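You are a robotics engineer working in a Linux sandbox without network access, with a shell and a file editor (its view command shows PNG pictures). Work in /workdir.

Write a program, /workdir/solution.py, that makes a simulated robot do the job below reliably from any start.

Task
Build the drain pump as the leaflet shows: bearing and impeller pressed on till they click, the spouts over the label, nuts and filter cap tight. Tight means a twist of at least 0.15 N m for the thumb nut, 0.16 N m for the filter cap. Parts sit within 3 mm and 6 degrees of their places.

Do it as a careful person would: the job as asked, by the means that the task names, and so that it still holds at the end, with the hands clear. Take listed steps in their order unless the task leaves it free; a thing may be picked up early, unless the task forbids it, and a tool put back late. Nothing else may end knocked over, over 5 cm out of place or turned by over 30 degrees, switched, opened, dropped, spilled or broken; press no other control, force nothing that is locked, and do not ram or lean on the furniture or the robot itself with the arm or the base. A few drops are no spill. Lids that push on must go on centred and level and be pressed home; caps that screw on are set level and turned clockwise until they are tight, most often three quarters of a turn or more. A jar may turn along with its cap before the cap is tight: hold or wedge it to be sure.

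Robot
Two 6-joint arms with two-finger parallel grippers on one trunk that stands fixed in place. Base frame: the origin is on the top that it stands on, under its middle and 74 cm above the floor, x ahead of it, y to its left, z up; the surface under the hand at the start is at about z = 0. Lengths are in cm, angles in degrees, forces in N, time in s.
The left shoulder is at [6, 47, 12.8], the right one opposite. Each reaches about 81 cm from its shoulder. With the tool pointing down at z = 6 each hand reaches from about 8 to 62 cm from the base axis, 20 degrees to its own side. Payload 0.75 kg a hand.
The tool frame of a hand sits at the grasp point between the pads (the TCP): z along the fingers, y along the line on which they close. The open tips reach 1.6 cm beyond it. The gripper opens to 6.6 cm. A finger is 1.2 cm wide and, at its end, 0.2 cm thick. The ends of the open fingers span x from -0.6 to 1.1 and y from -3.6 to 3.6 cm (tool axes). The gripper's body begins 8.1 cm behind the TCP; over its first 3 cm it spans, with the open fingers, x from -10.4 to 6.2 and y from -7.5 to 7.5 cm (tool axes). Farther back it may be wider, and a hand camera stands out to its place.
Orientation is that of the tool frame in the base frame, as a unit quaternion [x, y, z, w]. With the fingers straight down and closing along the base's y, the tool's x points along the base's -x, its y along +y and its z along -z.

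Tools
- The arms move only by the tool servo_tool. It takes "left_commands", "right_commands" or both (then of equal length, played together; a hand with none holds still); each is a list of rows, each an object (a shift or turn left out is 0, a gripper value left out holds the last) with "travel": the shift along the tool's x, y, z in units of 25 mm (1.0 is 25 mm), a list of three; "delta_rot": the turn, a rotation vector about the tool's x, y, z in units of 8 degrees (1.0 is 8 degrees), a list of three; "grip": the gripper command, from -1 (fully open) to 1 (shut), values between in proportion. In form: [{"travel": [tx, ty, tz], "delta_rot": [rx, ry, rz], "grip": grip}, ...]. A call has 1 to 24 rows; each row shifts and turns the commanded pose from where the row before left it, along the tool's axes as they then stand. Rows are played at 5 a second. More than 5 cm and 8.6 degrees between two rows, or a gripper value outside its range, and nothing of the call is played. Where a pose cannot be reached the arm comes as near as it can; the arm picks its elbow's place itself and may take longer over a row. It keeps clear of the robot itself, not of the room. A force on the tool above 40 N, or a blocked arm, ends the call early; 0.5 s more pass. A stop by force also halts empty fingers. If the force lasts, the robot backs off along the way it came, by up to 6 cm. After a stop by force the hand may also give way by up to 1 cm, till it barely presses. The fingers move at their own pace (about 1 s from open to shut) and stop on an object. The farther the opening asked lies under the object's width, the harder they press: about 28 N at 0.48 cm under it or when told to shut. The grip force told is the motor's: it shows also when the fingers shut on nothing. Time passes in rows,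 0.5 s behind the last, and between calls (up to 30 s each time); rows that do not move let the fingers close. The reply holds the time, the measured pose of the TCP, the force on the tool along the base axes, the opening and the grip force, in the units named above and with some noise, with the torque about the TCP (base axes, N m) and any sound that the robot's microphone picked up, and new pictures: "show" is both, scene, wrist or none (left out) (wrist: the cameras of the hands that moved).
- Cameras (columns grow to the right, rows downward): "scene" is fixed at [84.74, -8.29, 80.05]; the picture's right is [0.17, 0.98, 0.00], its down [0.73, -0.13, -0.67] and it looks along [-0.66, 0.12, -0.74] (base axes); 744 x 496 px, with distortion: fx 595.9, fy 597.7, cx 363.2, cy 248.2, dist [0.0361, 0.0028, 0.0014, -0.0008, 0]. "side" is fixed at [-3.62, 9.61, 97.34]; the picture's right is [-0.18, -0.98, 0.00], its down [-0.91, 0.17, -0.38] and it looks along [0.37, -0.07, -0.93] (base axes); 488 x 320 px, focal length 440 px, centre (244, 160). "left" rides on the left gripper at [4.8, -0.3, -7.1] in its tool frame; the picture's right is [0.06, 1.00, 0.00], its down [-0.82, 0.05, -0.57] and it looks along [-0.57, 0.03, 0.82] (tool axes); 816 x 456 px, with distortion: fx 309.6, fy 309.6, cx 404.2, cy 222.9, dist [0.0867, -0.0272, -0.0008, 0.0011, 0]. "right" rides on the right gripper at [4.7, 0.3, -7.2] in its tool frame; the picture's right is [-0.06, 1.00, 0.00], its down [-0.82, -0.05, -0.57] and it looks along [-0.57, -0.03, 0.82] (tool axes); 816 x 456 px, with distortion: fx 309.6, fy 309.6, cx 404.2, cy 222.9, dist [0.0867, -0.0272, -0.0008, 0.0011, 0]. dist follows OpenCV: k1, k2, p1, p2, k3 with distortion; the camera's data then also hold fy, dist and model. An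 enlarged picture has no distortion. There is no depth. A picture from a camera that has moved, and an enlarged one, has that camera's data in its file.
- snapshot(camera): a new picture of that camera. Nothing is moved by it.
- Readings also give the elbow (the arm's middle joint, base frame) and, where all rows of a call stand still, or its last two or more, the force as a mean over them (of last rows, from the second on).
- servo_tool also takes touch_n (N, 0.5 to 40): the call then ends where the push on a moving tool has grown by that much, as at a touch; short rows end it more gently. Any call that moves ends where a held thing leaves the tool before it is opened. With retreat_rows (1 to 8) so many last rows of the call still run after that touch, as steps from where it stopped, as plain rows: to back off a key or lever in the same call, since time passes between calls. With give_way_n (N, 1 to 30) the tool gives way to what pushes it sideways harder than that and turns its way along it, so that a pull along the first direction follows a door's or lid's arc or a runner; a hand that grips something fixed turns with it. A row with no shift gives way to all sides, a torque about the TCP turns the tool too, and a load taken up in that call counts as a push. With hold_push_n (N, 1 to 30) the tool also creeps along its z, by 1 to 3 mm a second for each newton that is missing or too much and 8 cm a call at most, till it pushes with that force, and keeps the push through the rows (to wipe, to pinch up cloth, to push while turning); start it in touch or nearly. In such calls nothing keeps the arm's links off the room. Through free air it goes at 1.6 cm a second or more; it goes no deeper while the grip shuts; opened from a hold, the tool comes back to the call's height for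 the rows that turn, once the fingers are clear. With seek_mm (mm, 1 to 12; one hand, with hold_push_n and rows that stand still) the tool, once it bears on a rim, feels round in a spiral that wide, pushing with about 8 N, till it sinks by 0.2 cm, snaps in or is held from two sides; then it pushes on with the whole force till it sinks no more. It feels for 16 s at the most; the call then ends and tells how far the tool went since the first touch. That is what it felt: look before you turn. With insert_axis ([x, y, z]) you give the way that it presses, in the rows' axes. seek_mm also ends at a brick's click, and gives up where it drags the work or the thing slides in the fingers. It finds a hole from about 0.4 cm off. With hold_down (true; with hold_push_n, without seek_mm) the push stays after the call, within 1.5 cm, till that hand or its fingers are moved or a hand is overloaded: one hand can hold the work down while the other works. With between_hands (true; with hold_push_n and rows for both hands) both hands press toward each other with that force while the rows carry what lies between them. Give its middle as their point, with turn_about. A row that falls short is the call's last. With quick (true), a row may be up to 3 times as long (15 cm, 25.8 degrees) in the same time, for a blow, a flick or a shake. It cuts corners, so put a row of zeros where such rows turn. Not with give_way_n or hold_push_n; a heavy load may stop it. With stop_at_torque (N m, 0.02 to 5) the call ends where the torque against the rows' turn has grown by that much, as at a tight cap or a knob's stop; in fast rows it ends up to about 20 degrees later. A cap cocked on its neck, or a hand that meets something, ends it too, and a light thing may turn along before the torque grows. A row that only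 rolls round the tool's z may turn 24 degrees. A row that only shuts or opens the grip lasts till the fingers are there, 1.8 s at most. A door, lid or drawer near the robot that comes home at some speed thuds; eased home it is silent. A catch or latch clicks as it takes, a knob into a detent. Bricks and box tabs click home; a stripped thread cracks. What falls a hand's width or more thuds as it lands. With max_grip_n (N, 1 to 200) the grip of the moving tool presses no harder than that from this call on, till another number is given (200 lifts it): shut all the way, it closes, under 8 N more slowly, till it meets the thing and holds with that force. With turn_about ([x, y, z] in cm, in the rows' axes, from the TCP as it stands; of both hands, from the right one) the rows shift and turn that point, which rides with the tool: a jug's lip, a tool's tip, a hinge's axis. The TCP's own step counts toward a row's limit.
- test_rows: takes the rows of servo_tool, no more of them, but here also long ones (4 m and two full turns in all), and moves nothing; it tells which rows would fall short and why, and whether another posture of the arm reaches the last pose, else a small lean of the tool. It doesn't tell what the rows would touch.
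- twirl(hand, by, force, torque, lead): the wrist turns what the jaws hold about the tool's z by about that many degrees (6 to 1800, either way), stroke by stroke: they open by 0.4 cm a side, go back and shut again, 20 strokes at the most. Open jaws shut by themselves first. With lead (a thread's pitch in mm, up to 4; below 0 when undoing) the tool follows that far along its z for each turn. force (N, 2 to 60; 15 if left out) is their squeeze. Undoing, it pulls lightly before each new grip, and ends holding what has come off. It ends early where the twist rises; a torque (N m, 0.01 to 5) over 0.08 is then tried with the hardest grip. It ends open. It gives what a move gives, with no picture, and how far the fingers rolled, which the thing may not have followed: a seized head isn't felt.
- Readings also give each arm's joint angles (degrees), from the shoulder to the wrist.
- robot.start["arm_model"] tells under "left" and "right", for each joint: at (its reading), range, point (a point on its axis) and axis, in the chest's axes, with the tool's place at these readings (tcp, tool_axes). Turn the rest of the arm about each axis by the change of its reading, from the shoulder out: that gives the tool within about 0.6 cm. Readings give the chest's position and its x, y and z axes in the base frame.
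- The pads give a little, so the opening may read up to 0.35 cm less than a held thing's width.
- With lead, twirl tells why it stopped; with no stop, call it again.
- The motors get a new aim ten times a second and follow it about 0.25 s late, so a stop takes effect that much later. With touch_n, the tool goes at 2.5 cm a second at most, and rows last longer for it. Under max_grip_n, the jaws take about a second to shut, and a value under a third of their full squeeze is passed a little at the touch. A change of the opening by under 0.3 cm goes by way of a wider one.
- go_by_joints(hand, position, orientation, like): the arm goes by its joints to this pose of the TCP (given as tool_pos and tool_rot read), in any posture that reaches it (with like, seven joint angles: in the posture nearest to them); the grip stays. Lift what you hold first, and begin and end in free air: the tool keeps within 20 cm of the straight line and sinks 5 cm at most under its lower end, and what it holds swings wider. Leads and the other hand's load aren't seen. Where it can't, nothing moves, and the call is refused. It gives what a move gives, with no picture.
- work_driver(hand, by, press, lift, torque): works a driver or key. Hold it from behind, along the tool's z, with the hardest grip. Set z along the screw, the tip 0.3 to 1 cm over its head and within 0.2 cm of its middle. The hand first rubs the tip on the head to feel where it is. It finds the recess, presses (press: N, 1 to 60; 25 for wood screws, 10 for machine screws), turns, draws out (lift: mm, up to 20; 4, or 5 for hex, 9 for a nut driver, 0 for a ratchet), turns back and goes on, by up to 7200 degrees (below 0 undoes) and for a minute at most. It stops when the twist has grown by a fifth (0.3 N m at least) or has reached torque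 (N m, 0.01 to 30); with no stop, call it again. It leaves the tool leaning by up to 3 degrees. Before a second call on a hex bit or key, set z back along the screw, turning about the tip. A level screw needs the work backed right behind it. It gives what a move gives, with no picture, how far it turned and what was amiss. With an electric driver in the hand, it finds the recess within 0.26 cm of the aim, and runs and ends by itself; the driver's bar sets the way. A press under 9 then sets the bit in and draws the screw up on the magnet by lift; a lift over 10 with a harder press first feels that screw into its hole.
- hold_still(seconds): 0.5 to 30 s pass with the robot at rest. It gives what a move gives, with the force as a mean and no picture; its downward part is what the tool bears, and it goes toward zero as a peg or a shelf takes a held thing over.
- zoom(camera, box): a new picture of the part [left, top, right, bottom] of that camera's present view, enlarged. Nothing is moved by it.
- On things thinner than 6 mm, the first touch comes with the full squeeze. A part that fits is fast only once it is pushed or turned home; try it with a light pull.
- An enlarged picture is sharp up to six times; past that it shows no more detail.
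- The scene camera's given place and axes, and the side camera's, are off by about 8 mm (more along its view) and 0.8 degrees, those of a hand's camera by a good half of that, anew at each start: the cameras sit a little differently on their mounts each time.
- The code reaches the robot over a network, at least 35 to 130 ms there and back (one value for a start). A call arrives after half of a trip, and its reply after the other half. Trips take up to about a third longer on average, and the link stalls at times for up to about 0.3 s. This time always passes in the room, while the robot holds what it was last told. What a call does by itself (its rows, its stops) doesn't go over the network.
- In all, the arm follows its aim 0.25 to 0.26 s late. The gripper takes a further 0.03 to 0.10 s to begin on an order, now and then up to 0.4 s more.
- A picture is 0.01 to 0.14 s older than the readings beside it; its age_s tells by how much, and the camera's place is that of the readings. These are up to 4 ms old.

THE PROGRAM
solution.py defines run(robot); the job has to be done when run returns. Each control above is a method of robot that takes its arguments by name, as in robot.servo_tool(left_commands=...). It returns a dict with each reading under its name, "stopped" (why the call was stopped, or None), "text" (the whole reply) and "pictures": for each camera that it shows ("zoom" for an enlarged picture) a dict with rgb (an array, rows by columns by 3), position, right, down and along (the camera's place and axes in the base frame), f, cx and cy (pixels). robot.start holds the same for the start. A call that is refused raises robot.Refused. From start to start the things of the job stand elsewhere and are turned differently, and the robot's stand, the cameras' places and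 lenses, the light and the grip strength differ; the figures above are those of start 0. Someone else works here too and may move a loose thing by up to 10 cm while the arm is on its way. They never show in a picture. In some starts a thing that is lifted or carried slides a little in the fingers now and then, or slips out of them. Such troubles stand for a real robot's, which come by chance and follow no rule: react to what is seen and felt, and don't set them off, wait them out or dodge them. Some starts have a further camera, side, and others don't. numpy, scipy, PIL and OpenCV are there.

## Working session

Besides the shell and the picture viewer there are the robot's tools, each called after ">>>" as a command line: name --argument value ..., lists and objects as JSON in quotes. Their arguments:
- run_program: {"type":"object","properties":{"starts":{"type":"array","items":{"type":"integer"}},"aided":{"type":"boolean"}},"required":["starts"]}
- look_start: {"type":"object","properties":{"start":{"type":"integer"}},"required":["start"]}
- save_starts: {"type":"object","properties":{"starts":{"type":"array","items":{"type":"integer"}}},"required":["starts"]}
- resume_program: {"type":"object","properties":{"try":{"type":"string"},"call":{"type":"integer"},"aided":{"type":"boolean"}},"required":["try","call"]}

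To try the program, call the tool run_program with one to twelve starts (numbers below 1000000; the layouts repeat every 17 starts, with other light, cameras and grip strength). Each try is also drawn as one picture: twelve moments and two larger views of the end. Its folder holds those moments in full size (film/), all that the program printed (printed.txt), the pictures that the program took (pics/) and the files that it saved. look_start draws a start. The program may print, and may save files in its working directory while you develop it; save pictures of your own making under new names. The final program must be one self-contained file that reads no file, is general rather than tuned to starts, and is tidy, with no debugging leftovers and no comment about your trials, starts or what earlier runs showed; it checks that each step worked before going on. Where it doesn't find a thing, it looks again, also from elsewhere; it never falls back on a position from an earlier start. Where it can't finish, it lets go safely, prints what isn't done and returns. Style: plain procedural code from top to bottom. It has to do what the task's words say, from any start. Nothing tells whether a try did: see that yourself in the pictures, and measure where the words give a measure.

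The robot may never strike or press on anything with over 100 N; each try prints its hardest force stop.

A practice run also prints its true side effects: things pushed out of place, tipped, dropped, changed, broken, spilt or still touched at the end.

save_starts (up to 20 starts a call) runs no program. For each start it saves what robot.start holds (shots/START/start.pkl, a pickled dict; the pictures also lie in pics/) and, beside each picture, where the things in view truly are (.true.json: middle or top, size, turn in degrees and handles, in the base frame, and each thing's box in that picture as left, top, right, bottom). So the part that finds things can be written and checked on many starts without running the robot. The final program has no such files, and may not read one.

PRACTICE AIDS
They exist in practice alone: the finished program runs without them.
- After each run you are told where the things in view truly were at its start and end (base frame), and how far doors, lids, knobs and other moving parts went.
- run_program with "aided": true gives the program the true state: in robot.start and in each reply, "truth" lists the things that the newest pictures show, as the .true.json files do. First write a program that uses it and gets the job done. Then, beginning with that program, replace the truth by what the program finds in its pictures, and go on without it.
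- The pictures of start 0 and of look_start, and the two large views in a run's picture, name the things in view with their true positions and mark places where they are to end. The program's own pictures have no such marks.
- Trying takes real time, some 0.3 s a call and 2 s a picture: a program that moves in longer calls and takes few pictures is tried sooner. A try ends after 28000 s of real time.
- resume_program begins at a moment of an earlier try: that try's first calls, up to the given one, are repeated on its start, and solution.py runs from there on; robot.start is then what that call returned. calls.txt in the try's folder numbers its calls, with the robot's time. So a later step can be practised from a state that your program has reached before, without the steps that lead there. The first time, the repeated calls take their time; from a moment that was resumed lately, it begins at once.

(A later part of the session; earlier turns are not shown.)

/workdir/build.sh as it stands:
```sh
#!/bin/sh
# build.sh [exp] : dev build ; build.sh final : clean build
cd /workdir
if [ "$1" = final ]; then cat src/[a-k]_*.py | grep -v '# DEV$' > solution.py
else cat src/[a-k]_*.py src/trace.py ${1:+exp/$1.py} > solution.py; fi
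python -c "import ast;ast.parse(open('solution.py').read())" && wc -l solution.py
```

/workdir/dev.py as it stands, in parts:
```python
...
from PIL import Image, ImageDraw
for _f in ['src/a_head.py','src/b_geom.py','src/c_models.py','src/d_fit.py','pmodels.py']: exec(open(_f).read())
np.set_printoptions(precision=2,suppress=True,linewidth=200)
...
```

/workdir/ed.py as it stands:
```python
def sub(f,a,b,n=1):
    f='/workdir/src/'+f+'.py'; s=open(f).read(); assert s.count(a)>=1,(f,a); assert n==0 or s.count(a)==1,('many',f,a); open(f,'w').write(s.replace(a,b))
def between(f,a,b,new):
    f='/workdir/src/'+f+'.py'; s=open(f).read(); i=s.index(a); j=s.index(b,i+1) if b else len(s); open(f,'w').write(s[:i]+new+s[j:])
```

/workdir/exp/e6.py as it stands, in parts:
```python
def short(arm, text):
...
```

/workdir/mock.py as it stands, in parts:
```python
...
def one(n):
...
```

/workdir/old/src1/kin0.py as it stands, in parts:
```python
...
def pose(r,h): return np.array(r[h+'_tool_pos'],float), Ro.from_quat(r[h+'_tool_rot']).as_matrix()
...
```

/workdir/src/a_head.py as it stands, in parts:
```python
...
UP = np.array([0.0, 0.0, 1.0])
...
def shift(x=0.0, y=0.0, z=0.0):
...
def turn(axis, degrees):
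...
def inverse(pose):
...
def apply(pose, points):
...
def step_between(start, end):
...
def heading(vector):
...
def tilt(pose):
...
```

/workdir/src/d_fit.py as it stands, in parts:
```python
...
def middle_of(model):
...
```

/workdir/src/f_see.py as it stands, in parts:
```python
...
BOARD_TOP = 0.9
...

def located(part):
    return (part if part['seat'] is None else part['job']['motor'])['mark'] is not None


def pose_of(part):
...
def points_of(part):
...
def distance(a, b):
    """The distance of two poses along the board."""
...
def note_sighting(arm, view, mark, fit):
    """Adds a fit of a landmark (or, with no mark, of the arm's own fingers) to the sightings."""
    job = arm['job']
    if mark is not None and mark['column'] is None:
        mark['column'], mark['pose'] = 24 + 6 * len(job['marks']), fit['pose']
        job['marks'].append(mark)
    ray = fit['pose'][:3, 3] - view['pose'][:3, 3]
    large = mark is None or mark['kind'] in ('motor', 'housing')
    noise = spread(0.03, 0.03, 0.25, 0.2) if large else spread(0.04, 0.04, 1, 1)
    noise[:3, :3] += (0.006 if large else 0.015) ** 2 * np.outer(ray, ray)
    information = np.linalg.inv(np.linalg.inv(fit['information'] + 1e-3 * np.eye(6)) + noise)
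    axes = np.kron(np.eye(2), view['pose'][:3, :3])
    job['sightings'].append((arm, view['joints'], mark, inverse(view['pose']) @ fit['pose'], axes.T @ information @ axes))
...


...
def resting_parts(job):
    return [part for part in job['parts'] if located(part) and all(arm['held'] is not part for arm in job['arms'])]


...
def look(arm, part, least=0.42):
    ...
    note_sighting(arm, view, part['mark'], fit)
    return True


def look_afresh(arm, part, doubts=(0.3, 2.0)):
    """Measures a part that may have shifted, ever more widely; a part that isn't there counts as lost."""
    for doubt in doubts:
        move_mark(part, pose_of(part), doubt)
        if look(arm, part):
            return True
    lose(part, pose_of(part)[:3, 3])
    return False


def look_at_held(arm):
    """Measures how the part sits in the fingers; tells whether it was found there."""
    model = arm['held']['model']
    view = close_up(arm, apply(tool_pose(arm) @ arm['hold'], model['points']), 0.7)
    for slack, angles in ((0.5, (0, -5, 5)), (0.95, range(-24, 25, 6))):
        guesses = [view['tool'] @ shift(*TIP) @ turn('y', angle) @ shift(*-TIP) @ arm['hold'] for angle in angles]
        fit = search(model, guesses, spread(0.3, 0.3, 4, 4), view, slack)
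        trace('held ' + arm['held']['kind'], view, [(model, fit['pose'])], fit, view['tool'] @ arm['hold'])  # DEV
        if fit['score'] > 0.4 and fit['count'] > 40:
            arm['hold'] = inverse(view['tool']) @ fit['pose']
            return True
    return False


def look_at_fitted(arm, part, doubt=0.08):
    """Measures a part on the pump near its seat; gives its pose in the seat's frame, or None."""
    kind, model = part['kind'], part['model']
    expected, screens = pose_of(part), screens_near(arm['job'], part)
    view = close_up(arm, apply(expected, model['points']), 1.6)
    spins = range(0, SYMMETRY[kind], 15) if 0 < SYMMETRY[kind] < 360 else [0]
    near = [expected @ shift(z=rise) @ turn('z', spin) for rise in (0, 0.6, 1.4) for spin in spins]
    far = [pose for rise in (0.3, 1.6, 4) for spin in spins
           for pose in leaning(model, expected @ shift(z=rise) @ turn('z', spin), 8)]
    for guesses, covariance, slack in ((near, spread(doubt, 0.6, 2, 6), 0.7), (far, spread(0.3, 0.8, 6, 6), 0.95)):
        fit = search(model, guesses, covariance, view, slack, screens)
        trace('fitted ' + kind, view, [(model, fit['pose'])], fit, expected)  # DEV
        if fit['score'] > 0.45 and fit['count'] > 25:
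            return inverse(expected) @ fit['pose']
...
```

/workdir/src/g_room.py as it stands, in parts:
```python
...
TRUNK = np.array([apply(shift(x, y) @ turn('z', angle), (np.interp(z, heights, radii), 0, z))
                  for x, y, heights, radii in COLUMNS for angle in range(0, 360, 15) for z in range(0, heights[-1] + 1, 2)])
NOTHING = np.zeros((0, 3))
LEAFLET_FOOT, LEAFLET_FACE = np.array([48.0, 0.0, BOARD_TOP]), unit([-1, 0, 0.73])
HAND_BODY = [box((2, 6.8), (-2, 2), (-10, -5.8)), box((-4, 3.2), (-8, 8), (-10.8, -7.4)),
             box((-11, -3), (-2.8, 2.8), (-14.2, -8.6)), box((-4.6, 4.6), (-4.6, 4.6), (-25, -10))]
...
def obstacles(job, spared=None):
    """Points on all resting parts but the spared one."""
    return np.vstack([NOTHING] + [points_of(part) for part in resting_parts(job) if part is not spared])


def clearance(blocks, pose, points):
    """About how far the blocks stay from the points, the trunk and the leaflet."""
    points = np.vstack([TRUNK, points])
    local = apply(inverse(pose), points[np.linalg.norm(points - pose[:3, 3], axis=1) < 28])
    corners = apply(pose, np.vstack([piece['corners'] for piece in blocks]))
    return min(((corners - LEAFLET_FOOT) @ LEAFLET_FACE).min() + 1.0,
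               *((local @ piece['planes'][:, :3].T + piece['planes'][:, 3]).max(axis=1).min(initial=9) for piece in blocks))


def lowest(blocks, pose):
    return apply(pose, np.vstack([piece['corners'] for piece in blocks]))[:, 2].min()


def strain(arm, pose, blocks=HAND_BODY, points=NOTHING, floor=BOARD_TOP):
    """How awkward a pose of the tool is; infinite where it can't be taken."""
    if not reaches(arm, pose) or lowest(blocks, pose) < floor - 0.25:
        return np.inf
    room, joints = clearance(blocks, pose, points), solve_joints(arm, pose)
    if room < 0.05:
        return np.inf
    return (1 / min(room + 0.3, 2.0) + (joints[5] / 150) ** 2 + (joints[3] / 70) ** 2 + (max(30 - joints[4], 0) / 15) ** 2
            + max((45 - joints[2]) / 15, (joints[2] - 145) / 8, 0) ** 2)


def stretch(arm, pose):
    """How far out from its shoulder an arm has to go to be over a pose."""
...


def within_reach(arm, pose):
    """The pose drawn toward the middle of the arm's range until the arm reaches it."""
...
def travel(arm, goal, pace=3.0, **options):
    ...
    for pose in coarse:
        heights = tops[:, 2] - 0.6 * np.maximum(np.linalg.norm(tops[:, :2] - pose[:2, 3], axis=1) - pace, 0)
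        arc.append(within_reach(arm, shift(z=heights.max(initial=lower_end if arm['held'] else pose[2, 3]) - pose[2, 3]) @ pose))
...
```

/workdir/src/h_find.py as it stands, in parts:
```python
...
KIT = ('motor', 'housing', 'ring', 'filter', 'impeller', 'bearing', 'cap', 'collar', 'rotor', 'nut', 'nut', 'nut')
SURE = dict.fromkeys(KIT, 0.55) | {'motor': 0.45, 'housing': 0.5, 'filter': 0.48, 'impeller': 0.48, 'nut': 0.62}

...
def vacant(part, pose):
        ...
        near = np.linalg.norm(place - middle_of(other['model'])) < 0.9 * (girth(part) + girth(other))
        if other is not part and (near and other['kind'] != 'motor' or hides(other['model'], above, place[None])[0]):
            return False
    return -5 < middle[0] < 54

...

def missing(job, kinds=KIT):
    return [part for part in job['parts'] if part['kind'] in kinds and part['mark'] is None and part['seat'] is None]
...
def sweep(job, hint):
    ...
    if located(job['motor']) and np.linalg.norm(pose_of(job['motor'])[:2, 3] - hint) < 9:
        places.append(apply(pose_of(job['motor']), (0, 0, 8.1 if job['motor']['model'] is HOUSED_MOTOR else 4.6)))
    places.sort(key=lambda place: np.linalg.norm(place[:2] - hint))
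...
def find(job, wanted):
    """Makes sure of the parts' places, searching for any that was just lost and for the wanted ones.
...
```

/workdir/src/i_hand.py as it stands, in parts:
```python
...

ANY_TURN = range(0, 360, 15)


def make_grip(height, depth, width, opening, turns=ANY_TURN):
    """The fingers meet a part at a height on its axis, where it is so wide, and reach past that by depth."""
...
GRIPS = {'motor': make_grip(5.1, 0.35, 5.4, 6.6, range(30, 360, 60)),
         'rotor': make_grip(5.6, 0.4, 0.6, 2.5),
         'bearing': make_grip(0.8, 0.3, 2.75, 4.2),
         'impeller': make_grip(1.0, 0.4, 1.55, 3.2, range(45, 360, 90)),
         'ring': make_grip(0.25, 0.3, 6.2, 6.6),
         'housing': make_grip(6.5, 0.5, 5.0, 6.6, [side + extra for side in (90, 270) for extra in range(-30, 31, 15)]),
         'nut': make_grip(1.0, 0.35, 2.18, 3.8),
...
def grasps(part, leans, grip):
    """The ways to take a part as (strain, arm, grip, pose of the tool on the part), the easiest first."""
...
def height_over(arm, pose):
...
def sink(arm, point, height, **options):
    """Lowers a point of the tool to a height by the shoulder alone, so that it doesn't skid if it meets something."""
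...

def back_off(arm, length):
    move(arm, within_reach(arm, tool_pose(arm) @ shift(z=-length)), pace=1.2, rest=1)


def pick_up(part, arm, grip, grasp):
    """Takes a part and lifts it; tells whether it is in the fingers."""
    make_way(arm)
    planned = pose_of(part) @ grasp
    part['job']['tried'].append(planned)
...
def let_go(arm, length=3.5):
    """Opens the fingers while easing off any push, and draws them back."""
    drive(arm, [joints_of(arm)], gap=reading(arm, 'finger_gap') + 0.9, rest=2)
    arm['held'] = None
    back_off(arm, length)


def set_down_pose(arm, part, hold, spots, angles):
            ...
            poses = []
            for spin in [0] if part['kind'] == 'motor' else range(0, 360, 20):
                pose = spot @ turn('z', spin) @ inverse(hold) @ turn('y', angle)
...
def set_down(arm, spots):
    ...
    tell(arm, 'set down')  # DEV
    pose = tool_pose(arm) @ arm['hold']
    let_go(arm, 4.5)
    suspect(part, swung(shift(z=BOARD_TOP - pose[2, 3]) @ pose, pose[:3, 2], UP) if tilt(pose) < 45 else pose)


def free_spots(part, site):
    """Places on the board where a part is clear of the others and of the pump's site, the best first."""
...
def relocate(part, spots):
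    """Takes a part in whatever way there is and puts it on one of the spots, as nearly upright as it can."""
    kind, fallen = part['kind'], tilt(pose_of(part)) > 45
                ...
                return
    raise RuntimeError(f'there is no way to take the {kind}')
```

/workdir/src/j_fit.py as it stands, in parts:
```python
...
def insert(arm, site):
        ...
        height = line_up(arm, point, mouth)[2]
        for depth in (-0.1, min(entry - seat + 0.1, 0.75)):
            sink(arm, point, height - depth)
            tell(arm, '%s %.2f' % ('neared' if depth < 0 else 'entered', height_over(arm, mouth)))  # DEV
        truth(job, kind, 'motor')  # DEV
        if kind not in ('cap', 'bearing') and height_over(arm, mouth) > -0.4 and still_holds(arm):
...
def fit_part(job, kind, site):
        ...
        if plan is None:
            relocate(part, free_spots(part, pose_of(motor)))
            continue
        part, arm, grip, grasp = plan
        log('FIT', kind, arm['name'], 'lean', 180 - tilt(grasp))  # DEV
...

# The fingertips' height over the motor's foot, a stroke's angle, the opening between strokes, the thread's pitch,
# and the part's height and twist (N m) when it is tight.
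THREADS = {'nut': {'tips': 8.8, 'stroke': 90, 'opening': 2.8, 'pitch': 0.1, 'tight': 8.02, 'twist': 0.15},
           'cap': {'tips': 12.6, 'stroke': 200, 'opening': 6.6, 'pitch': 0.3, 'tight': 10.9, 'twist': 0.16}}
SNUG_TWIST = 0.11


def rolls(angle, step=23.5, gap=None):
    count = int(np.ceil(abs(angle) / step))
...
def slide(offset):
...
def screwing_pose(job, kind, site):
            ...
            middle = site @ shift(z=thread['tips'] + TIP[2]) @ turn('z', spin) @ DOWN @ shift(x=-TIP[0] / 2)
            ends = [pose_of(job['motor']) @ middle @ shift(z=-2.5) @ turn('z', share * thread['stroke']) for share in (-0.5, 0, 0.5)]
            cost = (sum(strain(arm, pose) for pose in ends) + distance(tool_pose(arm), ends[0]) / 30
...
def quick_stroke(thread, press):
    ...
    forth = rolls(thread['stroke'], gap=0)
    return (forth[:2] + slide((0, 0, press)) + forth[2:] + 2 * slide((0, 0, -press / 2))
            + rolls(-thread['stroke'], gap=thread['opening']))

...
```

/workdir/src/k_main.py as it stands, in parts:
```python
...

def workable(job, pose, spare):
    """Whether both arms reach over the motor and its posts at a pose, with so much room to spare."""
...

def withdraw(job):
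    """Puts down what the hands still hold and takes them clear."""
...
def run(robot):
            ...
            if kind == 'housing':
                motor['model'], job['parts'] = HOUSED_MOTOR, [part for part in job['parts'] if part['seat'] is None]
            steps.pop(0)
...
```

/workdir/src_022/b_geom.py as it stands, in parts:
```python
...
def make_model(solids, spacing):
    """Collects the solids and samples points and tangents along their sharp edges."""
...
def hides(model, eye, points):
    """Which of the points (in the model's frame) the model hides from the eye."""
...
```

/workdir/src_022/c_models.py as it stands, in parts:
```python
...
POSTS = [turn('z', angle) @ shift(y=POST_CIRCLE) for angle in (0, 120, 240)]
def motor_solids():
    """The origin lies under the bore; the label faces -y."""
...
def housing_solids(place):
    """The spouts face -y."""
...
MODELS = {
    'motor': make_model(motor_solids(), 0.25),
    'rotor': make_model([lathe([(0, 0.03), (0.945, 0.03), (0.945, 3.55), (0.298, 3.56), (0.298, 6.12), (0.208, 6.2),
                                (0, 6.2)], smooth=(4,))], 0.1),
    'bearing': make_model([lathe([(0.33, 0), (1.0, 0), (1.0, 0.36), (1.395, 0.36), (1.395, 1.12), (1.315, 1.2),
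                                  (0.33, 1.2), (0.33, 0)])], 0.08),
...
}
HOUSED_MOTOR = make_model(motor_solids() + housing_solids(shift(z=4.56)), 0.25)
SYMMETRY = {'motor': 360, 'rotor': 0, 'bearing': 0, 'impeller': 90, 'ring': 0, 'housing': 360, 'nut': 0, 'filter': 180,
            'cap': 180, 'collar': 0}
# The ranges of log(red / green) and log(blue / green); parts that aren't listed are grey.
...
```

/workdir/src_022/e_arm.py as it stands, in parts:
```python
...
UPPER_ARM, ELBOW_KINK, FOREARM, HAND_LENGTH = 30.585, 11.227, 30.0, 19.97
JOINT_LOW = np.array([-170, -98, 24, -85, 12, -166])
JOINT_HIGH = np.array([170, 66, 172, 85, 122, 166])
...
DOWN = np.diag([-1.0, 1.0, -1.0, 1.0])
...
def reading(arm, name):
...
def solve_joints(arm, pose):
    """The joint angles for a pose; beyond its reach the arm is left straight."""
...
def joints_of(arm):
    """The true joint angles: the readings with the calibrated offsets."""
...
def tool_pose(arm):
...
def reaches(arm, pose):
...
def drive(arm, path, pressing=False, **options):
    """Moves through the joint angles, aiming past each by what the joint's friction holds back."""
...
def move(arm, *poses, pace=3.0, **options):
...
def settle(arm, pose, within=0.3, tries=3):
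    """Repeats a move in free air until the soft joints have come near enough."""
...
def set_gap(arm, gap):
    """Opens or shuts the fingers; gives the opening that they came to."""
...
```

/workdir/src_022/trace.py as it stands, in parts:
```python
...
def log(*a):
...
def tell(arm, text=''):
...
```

```bash
cd /workdir && cp -r src src_023 && cat > /tmp/e.py <<'E'
from ed import *
# leaflet as a soft limit
between('g_room','def clearance(','def stretch(','''def clearance(blocks, pose, points):
    """About how far the blocks stay from the points and the robot's trunk."""
    points = np.vstack([TRUNK, points])
    local = apply(inverse(pose), points[np.linalg.norm(points - pose[:3, 3], axis=1) < 28])
    return min((local @ piece['planes'][:, :3].T + piece['planes'][:, 3]).max(axis=1).min(initial=9) for piece in blocks)


def lowest(blocks, pose, direction=UP):
    return (apply(pose, np.vstack([piece['corners'] for piece in blocks])) @ direction).min()


def strain(arm, pose, blocks=HAND_BODY, points=NOTHING, floor=BOARD_TOP):
    """How awkward a pose of the tool is, and how near to things and to the leaflet; infinite where it can't be taken."""
    if not reaches(arm, pose) or lowest(blocks, pose) < floor - 0.25:
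        return np.inf
    room, joints = clearance(blocks, pose, points), solve_joints(arm, pose)
    if room < 0.05:
        return np.inf
    return (1 / min(room + 0.3, 2.0) + 2 * max(LEAFLET_FOOT @ LEAFLET_FACE - lowest(blocks, pose, LEAFLET_FACE), 0)
            + (joints[5] / 150) ** 2 + (joints[3] / 70) ** 2 + (max(30 - joints[4], 0) / 15) ** 2
            + max((48 - joints[2]) / 12, (joints[2] - 145) / 8, 0) ** 2)


''')
sub('e_arm','JOINT_LOW = np.array([-170, -98, 24,','JOINT_LOW = np.array([-170, -98, 29,')
# the pump as a kind of its own
sub('c_models','''}
HOUSED_MOTOR = make_model(motor_solids() + housing_solids(shift(z=4.56)), 0.25)
''','''    'pump': make_model(motor_solids() + housing_solids(shift(z=4.56)), 0.25),
}
''')
sub('c_models',"'cap': 180, 'collar': 0}","'cap': 180, 'collar': 0, 'pump': 360}")
sub('f_see',"mark['kind'] in ('motor', 'housing')","SYMMETRY[mark['kind']] == 360")
sub('f_see','''def located(part):
    return (part if part['seat'] is None else part['job']['motor'])['mark'] is not None
''','''def carrier(part):
    """The motor for a part that is seated on it, or else the part itself."""
    return part if part['seat'] is None else part['job']['motor']


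def located(part):
    return carrier(part)['mark'] is not None
''')
sub('f_see',"all(arm['held'] is not part for arm in job['arms'])]","all(arm['held'] is not carrier(part) for arm in job['arms'])]")
sub('g_room',"for part in resting_parts(job) if part is not spared])","for part in resting_parts(job) if carrier(part) is not spared])")
sub('g_room','''"""Points on all resting parts but the spared one."""''','''"""Points on all resting parts but the spared one and those that it carries."""''')
sub('h_find',"SURE = dict.fromkeys(KIT, 0.55) | {'motor': 0.45,","SURE = dict.fromkeys(KIT, 0.55) | {'motor': 0.45, 'pump': 0.45,")
sub('h_find','''        if other is not part and (near and other['kind'] != 'motor' or hides(other['model'], above, place[None])[0]):
''','''        near &= other is not part['job']['motor']
        if carrier(other) is not part and (near or hides(other['model'], above, place[None])[0]):
''')
sub('h_find',"def missing(job, kinds=KIT):","def missing(job, kinds=MODELS):")
sub('h_find',"8.1 if job['motor']['model'] is HOUSED_MOTOR else 4.6","8.1 if job['motor']['kind'] == 'pump' else 4.6")
sub('h_find',"    return -5 < middle[0] < 54","    return -5 < middle[0] < 58")
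sub('i_hand',"for spin in [0] if part['kind'] == 'motor' else","for spin in [0] if part is arm['job']['motor'] else")
sub('i_hand','''ANY_TURN = range(0, 360, 15)
''','''ANY_TURN = range(0, 360, 15)
ACROSS_SPOUTS = [side + extra for side in (90, 270) for extra in range(-30, 31, 15)]
''')
sub('i_hand',"make_grip(6.5, 0.5, 5.0, 6.6, [side + extra for side in (90, 270) for extra in range(-30, 31, 15)]),","make_grip(6.5, 0.5, 5.0, 6.6, ACROSS_SPOUTS),\n         'pump': make_grip(11.06, 0.5, 5.0, 6.6, ACROSS_SPOUTS),")
sub('k_main',"motor['model'], job['parts'] = HOUSED_MOTOR, [part for part in job['parts'] if part['seat'] is None]","motor.update(kind='pump', model=MODELS['pump'])\n                job['parts'] = [part for part in job['parts'] if part['seat'] is None]")
# backing off for sure
between('i_hand','def back_off(','def pick_up(','''def back_off(arm, length):
    """Draws the hand back along its fingers, and on if what was left of a push keeps it short."""
    goal = within_reach(arm, tool_pose(arm) @ shift(z=-length))
    move(arm, goal, pace=1.2, rest=1)
    settle(arm, goal, 0.8, 2)


''')
sub('i_hand','''    drive(arm, [joints_of(arm)], gap=reading(arm, 'finger_gap') + 0.9, rest=2)
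    arm['held'] = None
    back_off(arm, length)
''','''    pose = tool_pose(arm)
    drive(arm, [joints_of(arm)], gap=reading(arm, 'finger_gap') + 0.9, rest=2)
    arm['held'] = None
    back_off(arm, length - height_over(arm, pose))
''')
sub('j_fit','''        for depth in (-0.1, min(entry - seat + 0.1, 0.75)):
            sink(arm, point, height - depth)
            tell(arm, '%s %.2f' % ('neared' if depth < 0 else 'entered', height_over(arm, mouth)))  # DEV
''','''        sink(arm, point, height + 0.1)
        tell(arm, 'neared %.2f' % height_over(arm, mouth))  # DEV
        sink(arm, point, height - min(entry - seat + 0.1, 0.75))
        tell(arm, 'entered %.2f' % height_over(arm, mouth))  # DEV
        if kind != 'cap' and -0.4 < height_over(arm, mouth) < -0.15:
            sink(arm, point, height - 0.75)
            tell(arm, 'again %.2f' % height_over(arm, mouth))  # DEV
''')
# one stroke length
sub('j_fit',"# The fingertips' height over the motor's foot, a stroke's angle, the opening between strokes, the thread's pitch,\n","# The fingertips' height over the motor's foot, the opening between strokes, the thread's pitch,\n")
sub('j_fit',"'stroke': 90, ","")
sub('j_fit',"'stroke': 200, ","")
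sub('j_fit',"SNUG_TWIST = 0.11\n","SNUG_TWIST = 0.11\n# With strokes of a quarter turn, each grip centres the part in the direction that the last one left free.\nSTROKE = 90\n")
sub('j_fit',"thread['stroke']","STROKE",0)
sub('j_fit',"    return (forth[:2] + slide((0, 0, press)) + forth[2:] + 2 * slide((0, 0, -press / 2))\n            + rolls(-STROKE, gap=thread['opening']))",
"    return forth[:2] + slide((0, 0, press)) + forth[2:] + 2 * slide((0, 0, -press / 2)) + rolls(-STROKE, gap=thread['opening'])")
sub('j_fit',"min(loose // STROKE, 23 // len(stroke))","min(loose // STROKE, 2)")
sub('f_see',"        if fit['score'] > 0.45 and fit['count'] > 25:","        if fit['score'] > (0.4 if fit['count'] > 200 else 0.45) and fit['count'] > 25:")
# freeing a part
sub('i_hand','''    """Takes a part in whatever way there is and puts it on one of the spots, as nearly upright as it can."""''','''    """Tries to take a part and put it on one of the spots, as nearly upright as it can; tells whether there is a way."""''')
sub('i_hand','''                return
    raise RuntimeError(f'there is no way to take the {kind}')
''','''                return True
    return False


def workable(job, pose, spare):
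    """Whether both arms reach over the motor and its posts at a pose, with so much room to spare."""
    places = [(pose, 20.0)] + [(pose @ post, 14.0) for post in POSTS]
    return tilt(pose) < 2 and all(place[0, 3] > 18 + spare / 2 and reaches(arm, shift(*place[:2, 3], height + spare) @ DOWN)
                                  for arm in job['arms'] for place, height in places)


def in_the_way(part, site):
    """Whether a loose part is too near the motor's foot plate at a site, or will be under the housing's spouts."""
    plate, points = MODELS['motor']['solids'][0]['planes'], apply(inverse(site), points_of(part))
    plate = plate[np.abs(plate[:, 2]) < 0.5]
    return carrier(part) is not part['job']['motor'] and (
        (points @ plate[:, :3].T + plate[:, 3]).max(axis=1).min() < (0.9 if part['kind'] == 'collar' else 2.0)
        or part['kind'] in ('nut', 'filter', 'cap') and np.hypot(*points[:, :2].T).min() < 9.3)


def place_motor(job, stuck=()):
    """Stands the motor level where both arms reach it, clear of the stuck parts, after moving other parts off that site."""
    motor = job['motor']
    sites = [shift(x, y, BOARD_TOP) @ turn('z', spin) for x in (23, 24.5, 26) for y in (-3, -1.5, 0, 1.5, 3) for spin in ANY_TURN]
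    sites = [site for site in sites if workable(job, site, 0.0 if stuck else 2.0) and not any(in_the_way(part, site) for part in stuck)]
    for _ in range(14):
        find(job, [motor])
        settled = tilt(pose_of(motor)) < 2 and not any(located(part) and in_the_way(part, pose_of(motor)) for part in stuck)
        if not sites or settled and (stuck or workable(job, pose_of(motor), 0.0)):
            return
        ways = grasps(motor, (0, -10, 10), GRIPS[motor['kind']])[:6]
        costs = [sum(9 if part['kind'] in ('collar', 'ring') else 1 for part in resting_parts(job) if in_the_way(part, site))
                 + distance(site, shift(23.5)) / 4 + np.linalg.norm(step_between(pose_of(motor), site)[3:]) / 8
                 + 20 * all(strain(arm, site @ grasp) == np.inf for _, arm, _, grasp in ways) for site in sites]
        site = sites[int(np.argmin(costs))]
        blockers = [part for part in resting_parts(job) if in_the_way(part, site) and part['kind'] != 'collar']
        log('SITE', site[:2, 3], heading(site[:3, 0]), len(sites), [part['kind'] for part in blockers])  # DEV
        if not (relocate(blockers[0], free_spots(blockers[0], site)) if blockers else relocate(motor, [site])):
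            sites = [other for other in sites if other is not site and not any(in_the_way(part, other) for part in blockers[:1])]


def clear_round(part):
    """Moves the nearest thing that can be moved away from a part that the fingers can't get at."""
    job, place = part['job'], apply(pose_of(part), middle_of(part['model']))[:2]
    motor, fitted = job['motor'], [other['kind'] for other in job['parts'] if other['seat'] is not None]
    gaps = [(np.linalg.norm(points_of(other)[:, :2] - place, axis=1).min(), other) for other in resting_parts(job)
            if other is not part and other['seat'] is None and other['kind'] != 'collar']
    for gap, other in sorted(gaps, key=lambda entry: entry[0]):
        if gap < 6 and other is motor and ('nut' in fitted if motor['kind'] == 'pump' else 'ring' not in fitted):
            return place_motor(job, [part])
        if gap < 6 and other is not motor and relocate(other, free_spots(other, pose_of(motor))):
            return None
    raise RuntimeError(f"there is no way to take the {part['kind']}")
''')
between('k_main','def workable(','def withdraw(','')
sub('j_fit','''            relocate(part, free_spots(part, pose_of(motor)))
            continue
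''','''            if not relocate(part, free_spots(part, pose_of(motor))):
                clear_round(part)
            continue
''')
E
PYTHONPATH=. python /tmp/e.py && grep -n "HOUSED\|'motor'" src/[a-k]*.py | grep -v "\['motor'\]" | cut -c1-150; sed -i "s/kinds=\[k for k,v in S\['MODELS'\].items() if v is model\] or .*/kinds=[k.replace('pump','motor') for k,v in S['MODELS'].items() if v is model]/" mock.py; ./build.sh;  (python mock.py 10 8 2 0 & python mock.py 11 14 5 9; wait)
```

```text
src/c_models.py:40:    'motor': make_model(motor_solids(), 0.25),
src/c_models.py:61:SYMMETRY = {'motor': 360, 'rotor': 0, 'bearing': 0, 'impeller': 90, 'ring': 0, 'housing': 360, 'nut': 0, 'filter': 180,
src/h_find.py:3:KIT = ('motor', 'housing', 'ring', 'filter', 'impeller', 'bearing', 'cap', 'collar', 'rotor', 'nut', 'nut', 'nut')
src/h_find.py:4:SURE = dict.fromkeys(KIT, 0.55) | {'motor': 0.45, 'pump': 0.45, 'housing': 0.5, 'filter': 0.48, 'impeller': 0.48, 'nut': 0.62}
src/i_hand.py:12:GRIPS = {'motor': make_grip(5.1, 0.35, 5.4, 6.6, range(30, 360, 60)),
src/j_fit.py:64:        truth(job, kind, 'motor')  # DEV
src/j_fit.py:119:    log('MISFIT', kind, 'felt', felt_home, 'seen', None if pose is None else (pose[:3, 3], round(tilt(pose), 1))); truth(job, kind, '
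src/j_fit.py:252:        tell(arm, 'offset %s %.2f' % (offset, height)); watch_truth(arm, part['kind'], 'motor')  # DEV
src/j_fit.py:280:        log('FASTENED', kind, tight, None if pose is None else (pose[:3, 3], round(tilt(pose), 1))); watch_truth(arm, kind, 'motor') 
src/k_main.py:34:    steps = ['motor', 'rotor', 'bearing', 'impeller', 'ring', 'housing', 'nut', 'nut', 'nut', 'filter', 'cap']
src/k_main.py:46:            if kind == 'motor':
1929 solution.py
11 calls 488 t 686 cpu 16 visits 10 reloc ['bearing', 'motor'] hits {('motor', None): (6, 141, -0.1), ('housing', 'nut'): (8, 226, -0.2)}
10 calls 477 t 677 cpu 16 visits 6 reloc ['nut', 'motor'] hits {('housing', 'nut'): (5, 213, -0.2)}
8 calls 503 t 695 cpu 14 visits 12 reloc ['motor', 'nut'] hits {('housing', 'nut'): (4, 387, -0.2)}
14 calls 533 t 732 cpu 18 visits 14 reloc ['cap', 'motor', 'housing', 'filter'] hits {('motor', None): (6, 156, -0.1)}
2 calls 455 t 645 cpu 14 visits 7 reloc ['motor'] hits {('motor', None): (6, 109, -0.1), ('housing', 'nut'): (4, 338, -0.2)}
5 calls 504 t 710 cpu 17 visits 10 reloc ['housing', 'motor', 'bearing'] hits {('housing', 'nut'): (1, 388, -0.2)}
0 calls 476 t 681 cpu 16 visits 7 reloc ['cap', 'motor'] hits {('housing', 'nut'): (4, 214, -0.2)}
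9 calls 476 t 680 cpu 17 visits 8 reloc ['nut', 'motor'] hits {('motor', None): (6, 130, -0.1)}
```

```bash
cd /workdir && for d in runs/02[023]_*; do grep -B2 -A1 "left the tool" $d/log.txt | grep -v "step\|TRUTH\|snapshot" | sed "s|^|${d#runs/} |; s/axis.*//; s/the commanded pose.*//" | cut -c1-150; done | head -70
```

```text
020_start16 [65 62s]    shut right [16.3   2.13  5.57] 
020_start16 [67 64s]  #049 held motor s=0.66 n=723 [17.14  1.52  2.45] tilt 10.5 d [-0.06 -0.02  0.03 -0.12  0.25 -0.2 ]
020_start16 [68 69s]    ! servo_tool stopped in row 21 (right hand): the held thing left the tool; 
020_start16 [68 69s] LOSE motor [22.56  0.71 11.97]
020_start16 --
020_start16 [508 753s]    shut left [36.11  2.59  5.66] 
020_start16 [510 757s]    ! servo_tool stopped in row 11 (left hand): the held thing left the tool; 
020_start16 [510 757s] LOSE filter [28.76  2.49 21.29]
020_start2 [324 446s]    shut right [ 34.98 -35.18   1.83] 
020_start2 [326 451s]    ! servo_tool stopped in row 11 (right hand): the held thing left the tool; 
020_start2 [326 451s] LOSE nut [ 24.04 -13.19  11.76]
022_start10 [377 526s]    ! servo_tool stopped in row 4 (right hand): the held thing left the tool; 
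022_start10 [380 529s]  #134 motor s=0.80 n=200 [23.38  0.73  0.86] tilt 0.4 d [-0.06  0.27 -0.03 -0.13 -0.2   1.57]
022_start10 --
022_start10 [597 801s]    ! servo_tool stopped in row 4 (right hand): the held thing left the tool; 
022_start10 [600 804s]  #185 motor s=0.81 n=183 [23.62  1.37  0.88] tilt 0.1 d [ 0.08  0.22 -0.03 -0.1  -0.01  0.15]
022_start11 [149 184s]    shut left [36.3  39.67  1.35] 
022_start11 [151 188s]    ! servo_tool stopped in row 9 (left hand): the held thing left the tool; 
022_start11 [151 188s] LOSE impeller [30.97 22.66  5.41]
022_start15 [199 225s]    shut right [30.85 -3.56  5.49] 
022_start15 [201 226s]  #118 held motor s=0.59 n=753 [30.54 -4.03  2.04] tilt 1.6 d [-0.04 -0.03  0.02  0.33  0.22  0.02]
022_start15 [202 230s]    ! servo_tool stopped in row 7 (right hand): the held thing left the tool; 
022_start15 [202 230s] LOSE motor [24.61  0.61 10.41]
023_start44 [109 135s]    down [34.2  24.81  1.4 ] left [34.24 24.85  1.43] 
023_start44 [110 136s]    shut left [34.14 24.95  1.25] 
023_start44 [112 140s]    ! servo_tool stopped in row 11 (left hand): the held thing left the tool; 
023_start44 [112 140s] LOSE bearing [25.65  4.06 10.62]
023_start48 [106 124s]    shut left [16.74  0.24  5.73] 
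023_start48 [108 126s]  #066 held motor s=0.61 n=733 [16.66  0.64  2.2 ] tilt 1.3 d [ 0.03 -0.04 -0.02 -0.07 -0.2   0.09]
023_start48 [109 129s]    ! servo_tool stopped in row 10 (left hand): the held thing left the tool; 
023_start48 [109 129s] LOSE motor [23.03 -0.39 10.43]
023_start49 [322 471s]    shut right [ 17.46 -14.32   1.5 ] 
023_start49 [323 472s] LOSE nut [ 17.58 -13.97   5.55]
023_start49 [324 473s]    ! servo_tool stopped in row 1 (right hand): the held thing left the tool; 
023_start49 [325 476s] VISIT right [ 17.58 -13.97   1.6 ] [ 16.41 -20.9   17.24]
```

```bash
cd /workdir && python - <<'E'
from ed import *
sub('g_room',"heights = tops[:, 2] - 0.6 * np.maximum(","heights = tops[:, 2] - np.maximum(")
E
cat > exp/tort.py <<'E'
import sys as _sys
_PLAN = {(27.2, 5.6): (0, ['rotor', 'ring', 'cap']), (18.3, -0.6): (0, ['housing', 'nut', 'filter']), (36.7, -6.2): (0, ['bearing', 'impeller', 'ring']),
         (38.8, 1.5): (0, ['rotor', 'nut', 'cap']), (23.8, -3.5): (15, []), (21.8, -10.8): (-15, []), (18.9, -22.5): (0, ['impeller', 'housing', 'filter']),
         (30.2, 5.3): (0, ['ring', 'nut', 'nut']), (36.8, 1.4): (15, []), (16.1, 1.0): (-15, []), (32.0, -4.0): (0, ['rotor', 'bearing', 'cap']),
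         (17.2, 2.1): (0, ['impeller', 'filter', 'housing'])}
_start_job1, _drive1 = start_job, drive
def start_job(robot):
    job = _start_job1(robot)
    c = [t['centre'] for t in robot.start['truth'] if t['name'] == 'pump motor']
    key = min(_PLAN, key=lambda k: np.hypot(k[0] - c[0][0], k[1] - c[0][1])) if c else (27.2, 5.6)
    lean, job['drops'] = _PLAN[key]
    job['rng'] = np.random.default_rng(int(key[0] * 10))
    if lean: job['leans'] = [lean]
    print('PLAN', _PLAN[key])
    return job
def drive(arm, path, **o):
    job = arm['job']
    if arm['held'] and arm['held']['kind'] in job.get('drops', ()) and _sys._getframe(1).f_code.co_name == 'travel' and _sys._getframe(2).f_code.co_name == 'insert' and len(path) > 4:
        job['drops'].remove(arm['held']['kind'])
        _drive1(arm, path[:int(len(path) * job['rng'].uniform(.35, .8))])
        tell(arm, 'DROP ' + arm['held']['kind'])
        set_gap(arm, reading(arm, 'finger_gap') + .8); move(arm, shift(z=2) @ tool_pose(arm)); set_gap(arm, 0)
        return
    return _drive1(arm, path, **o)
E
./build.sh tort
```

```text
1953 solution.py
```

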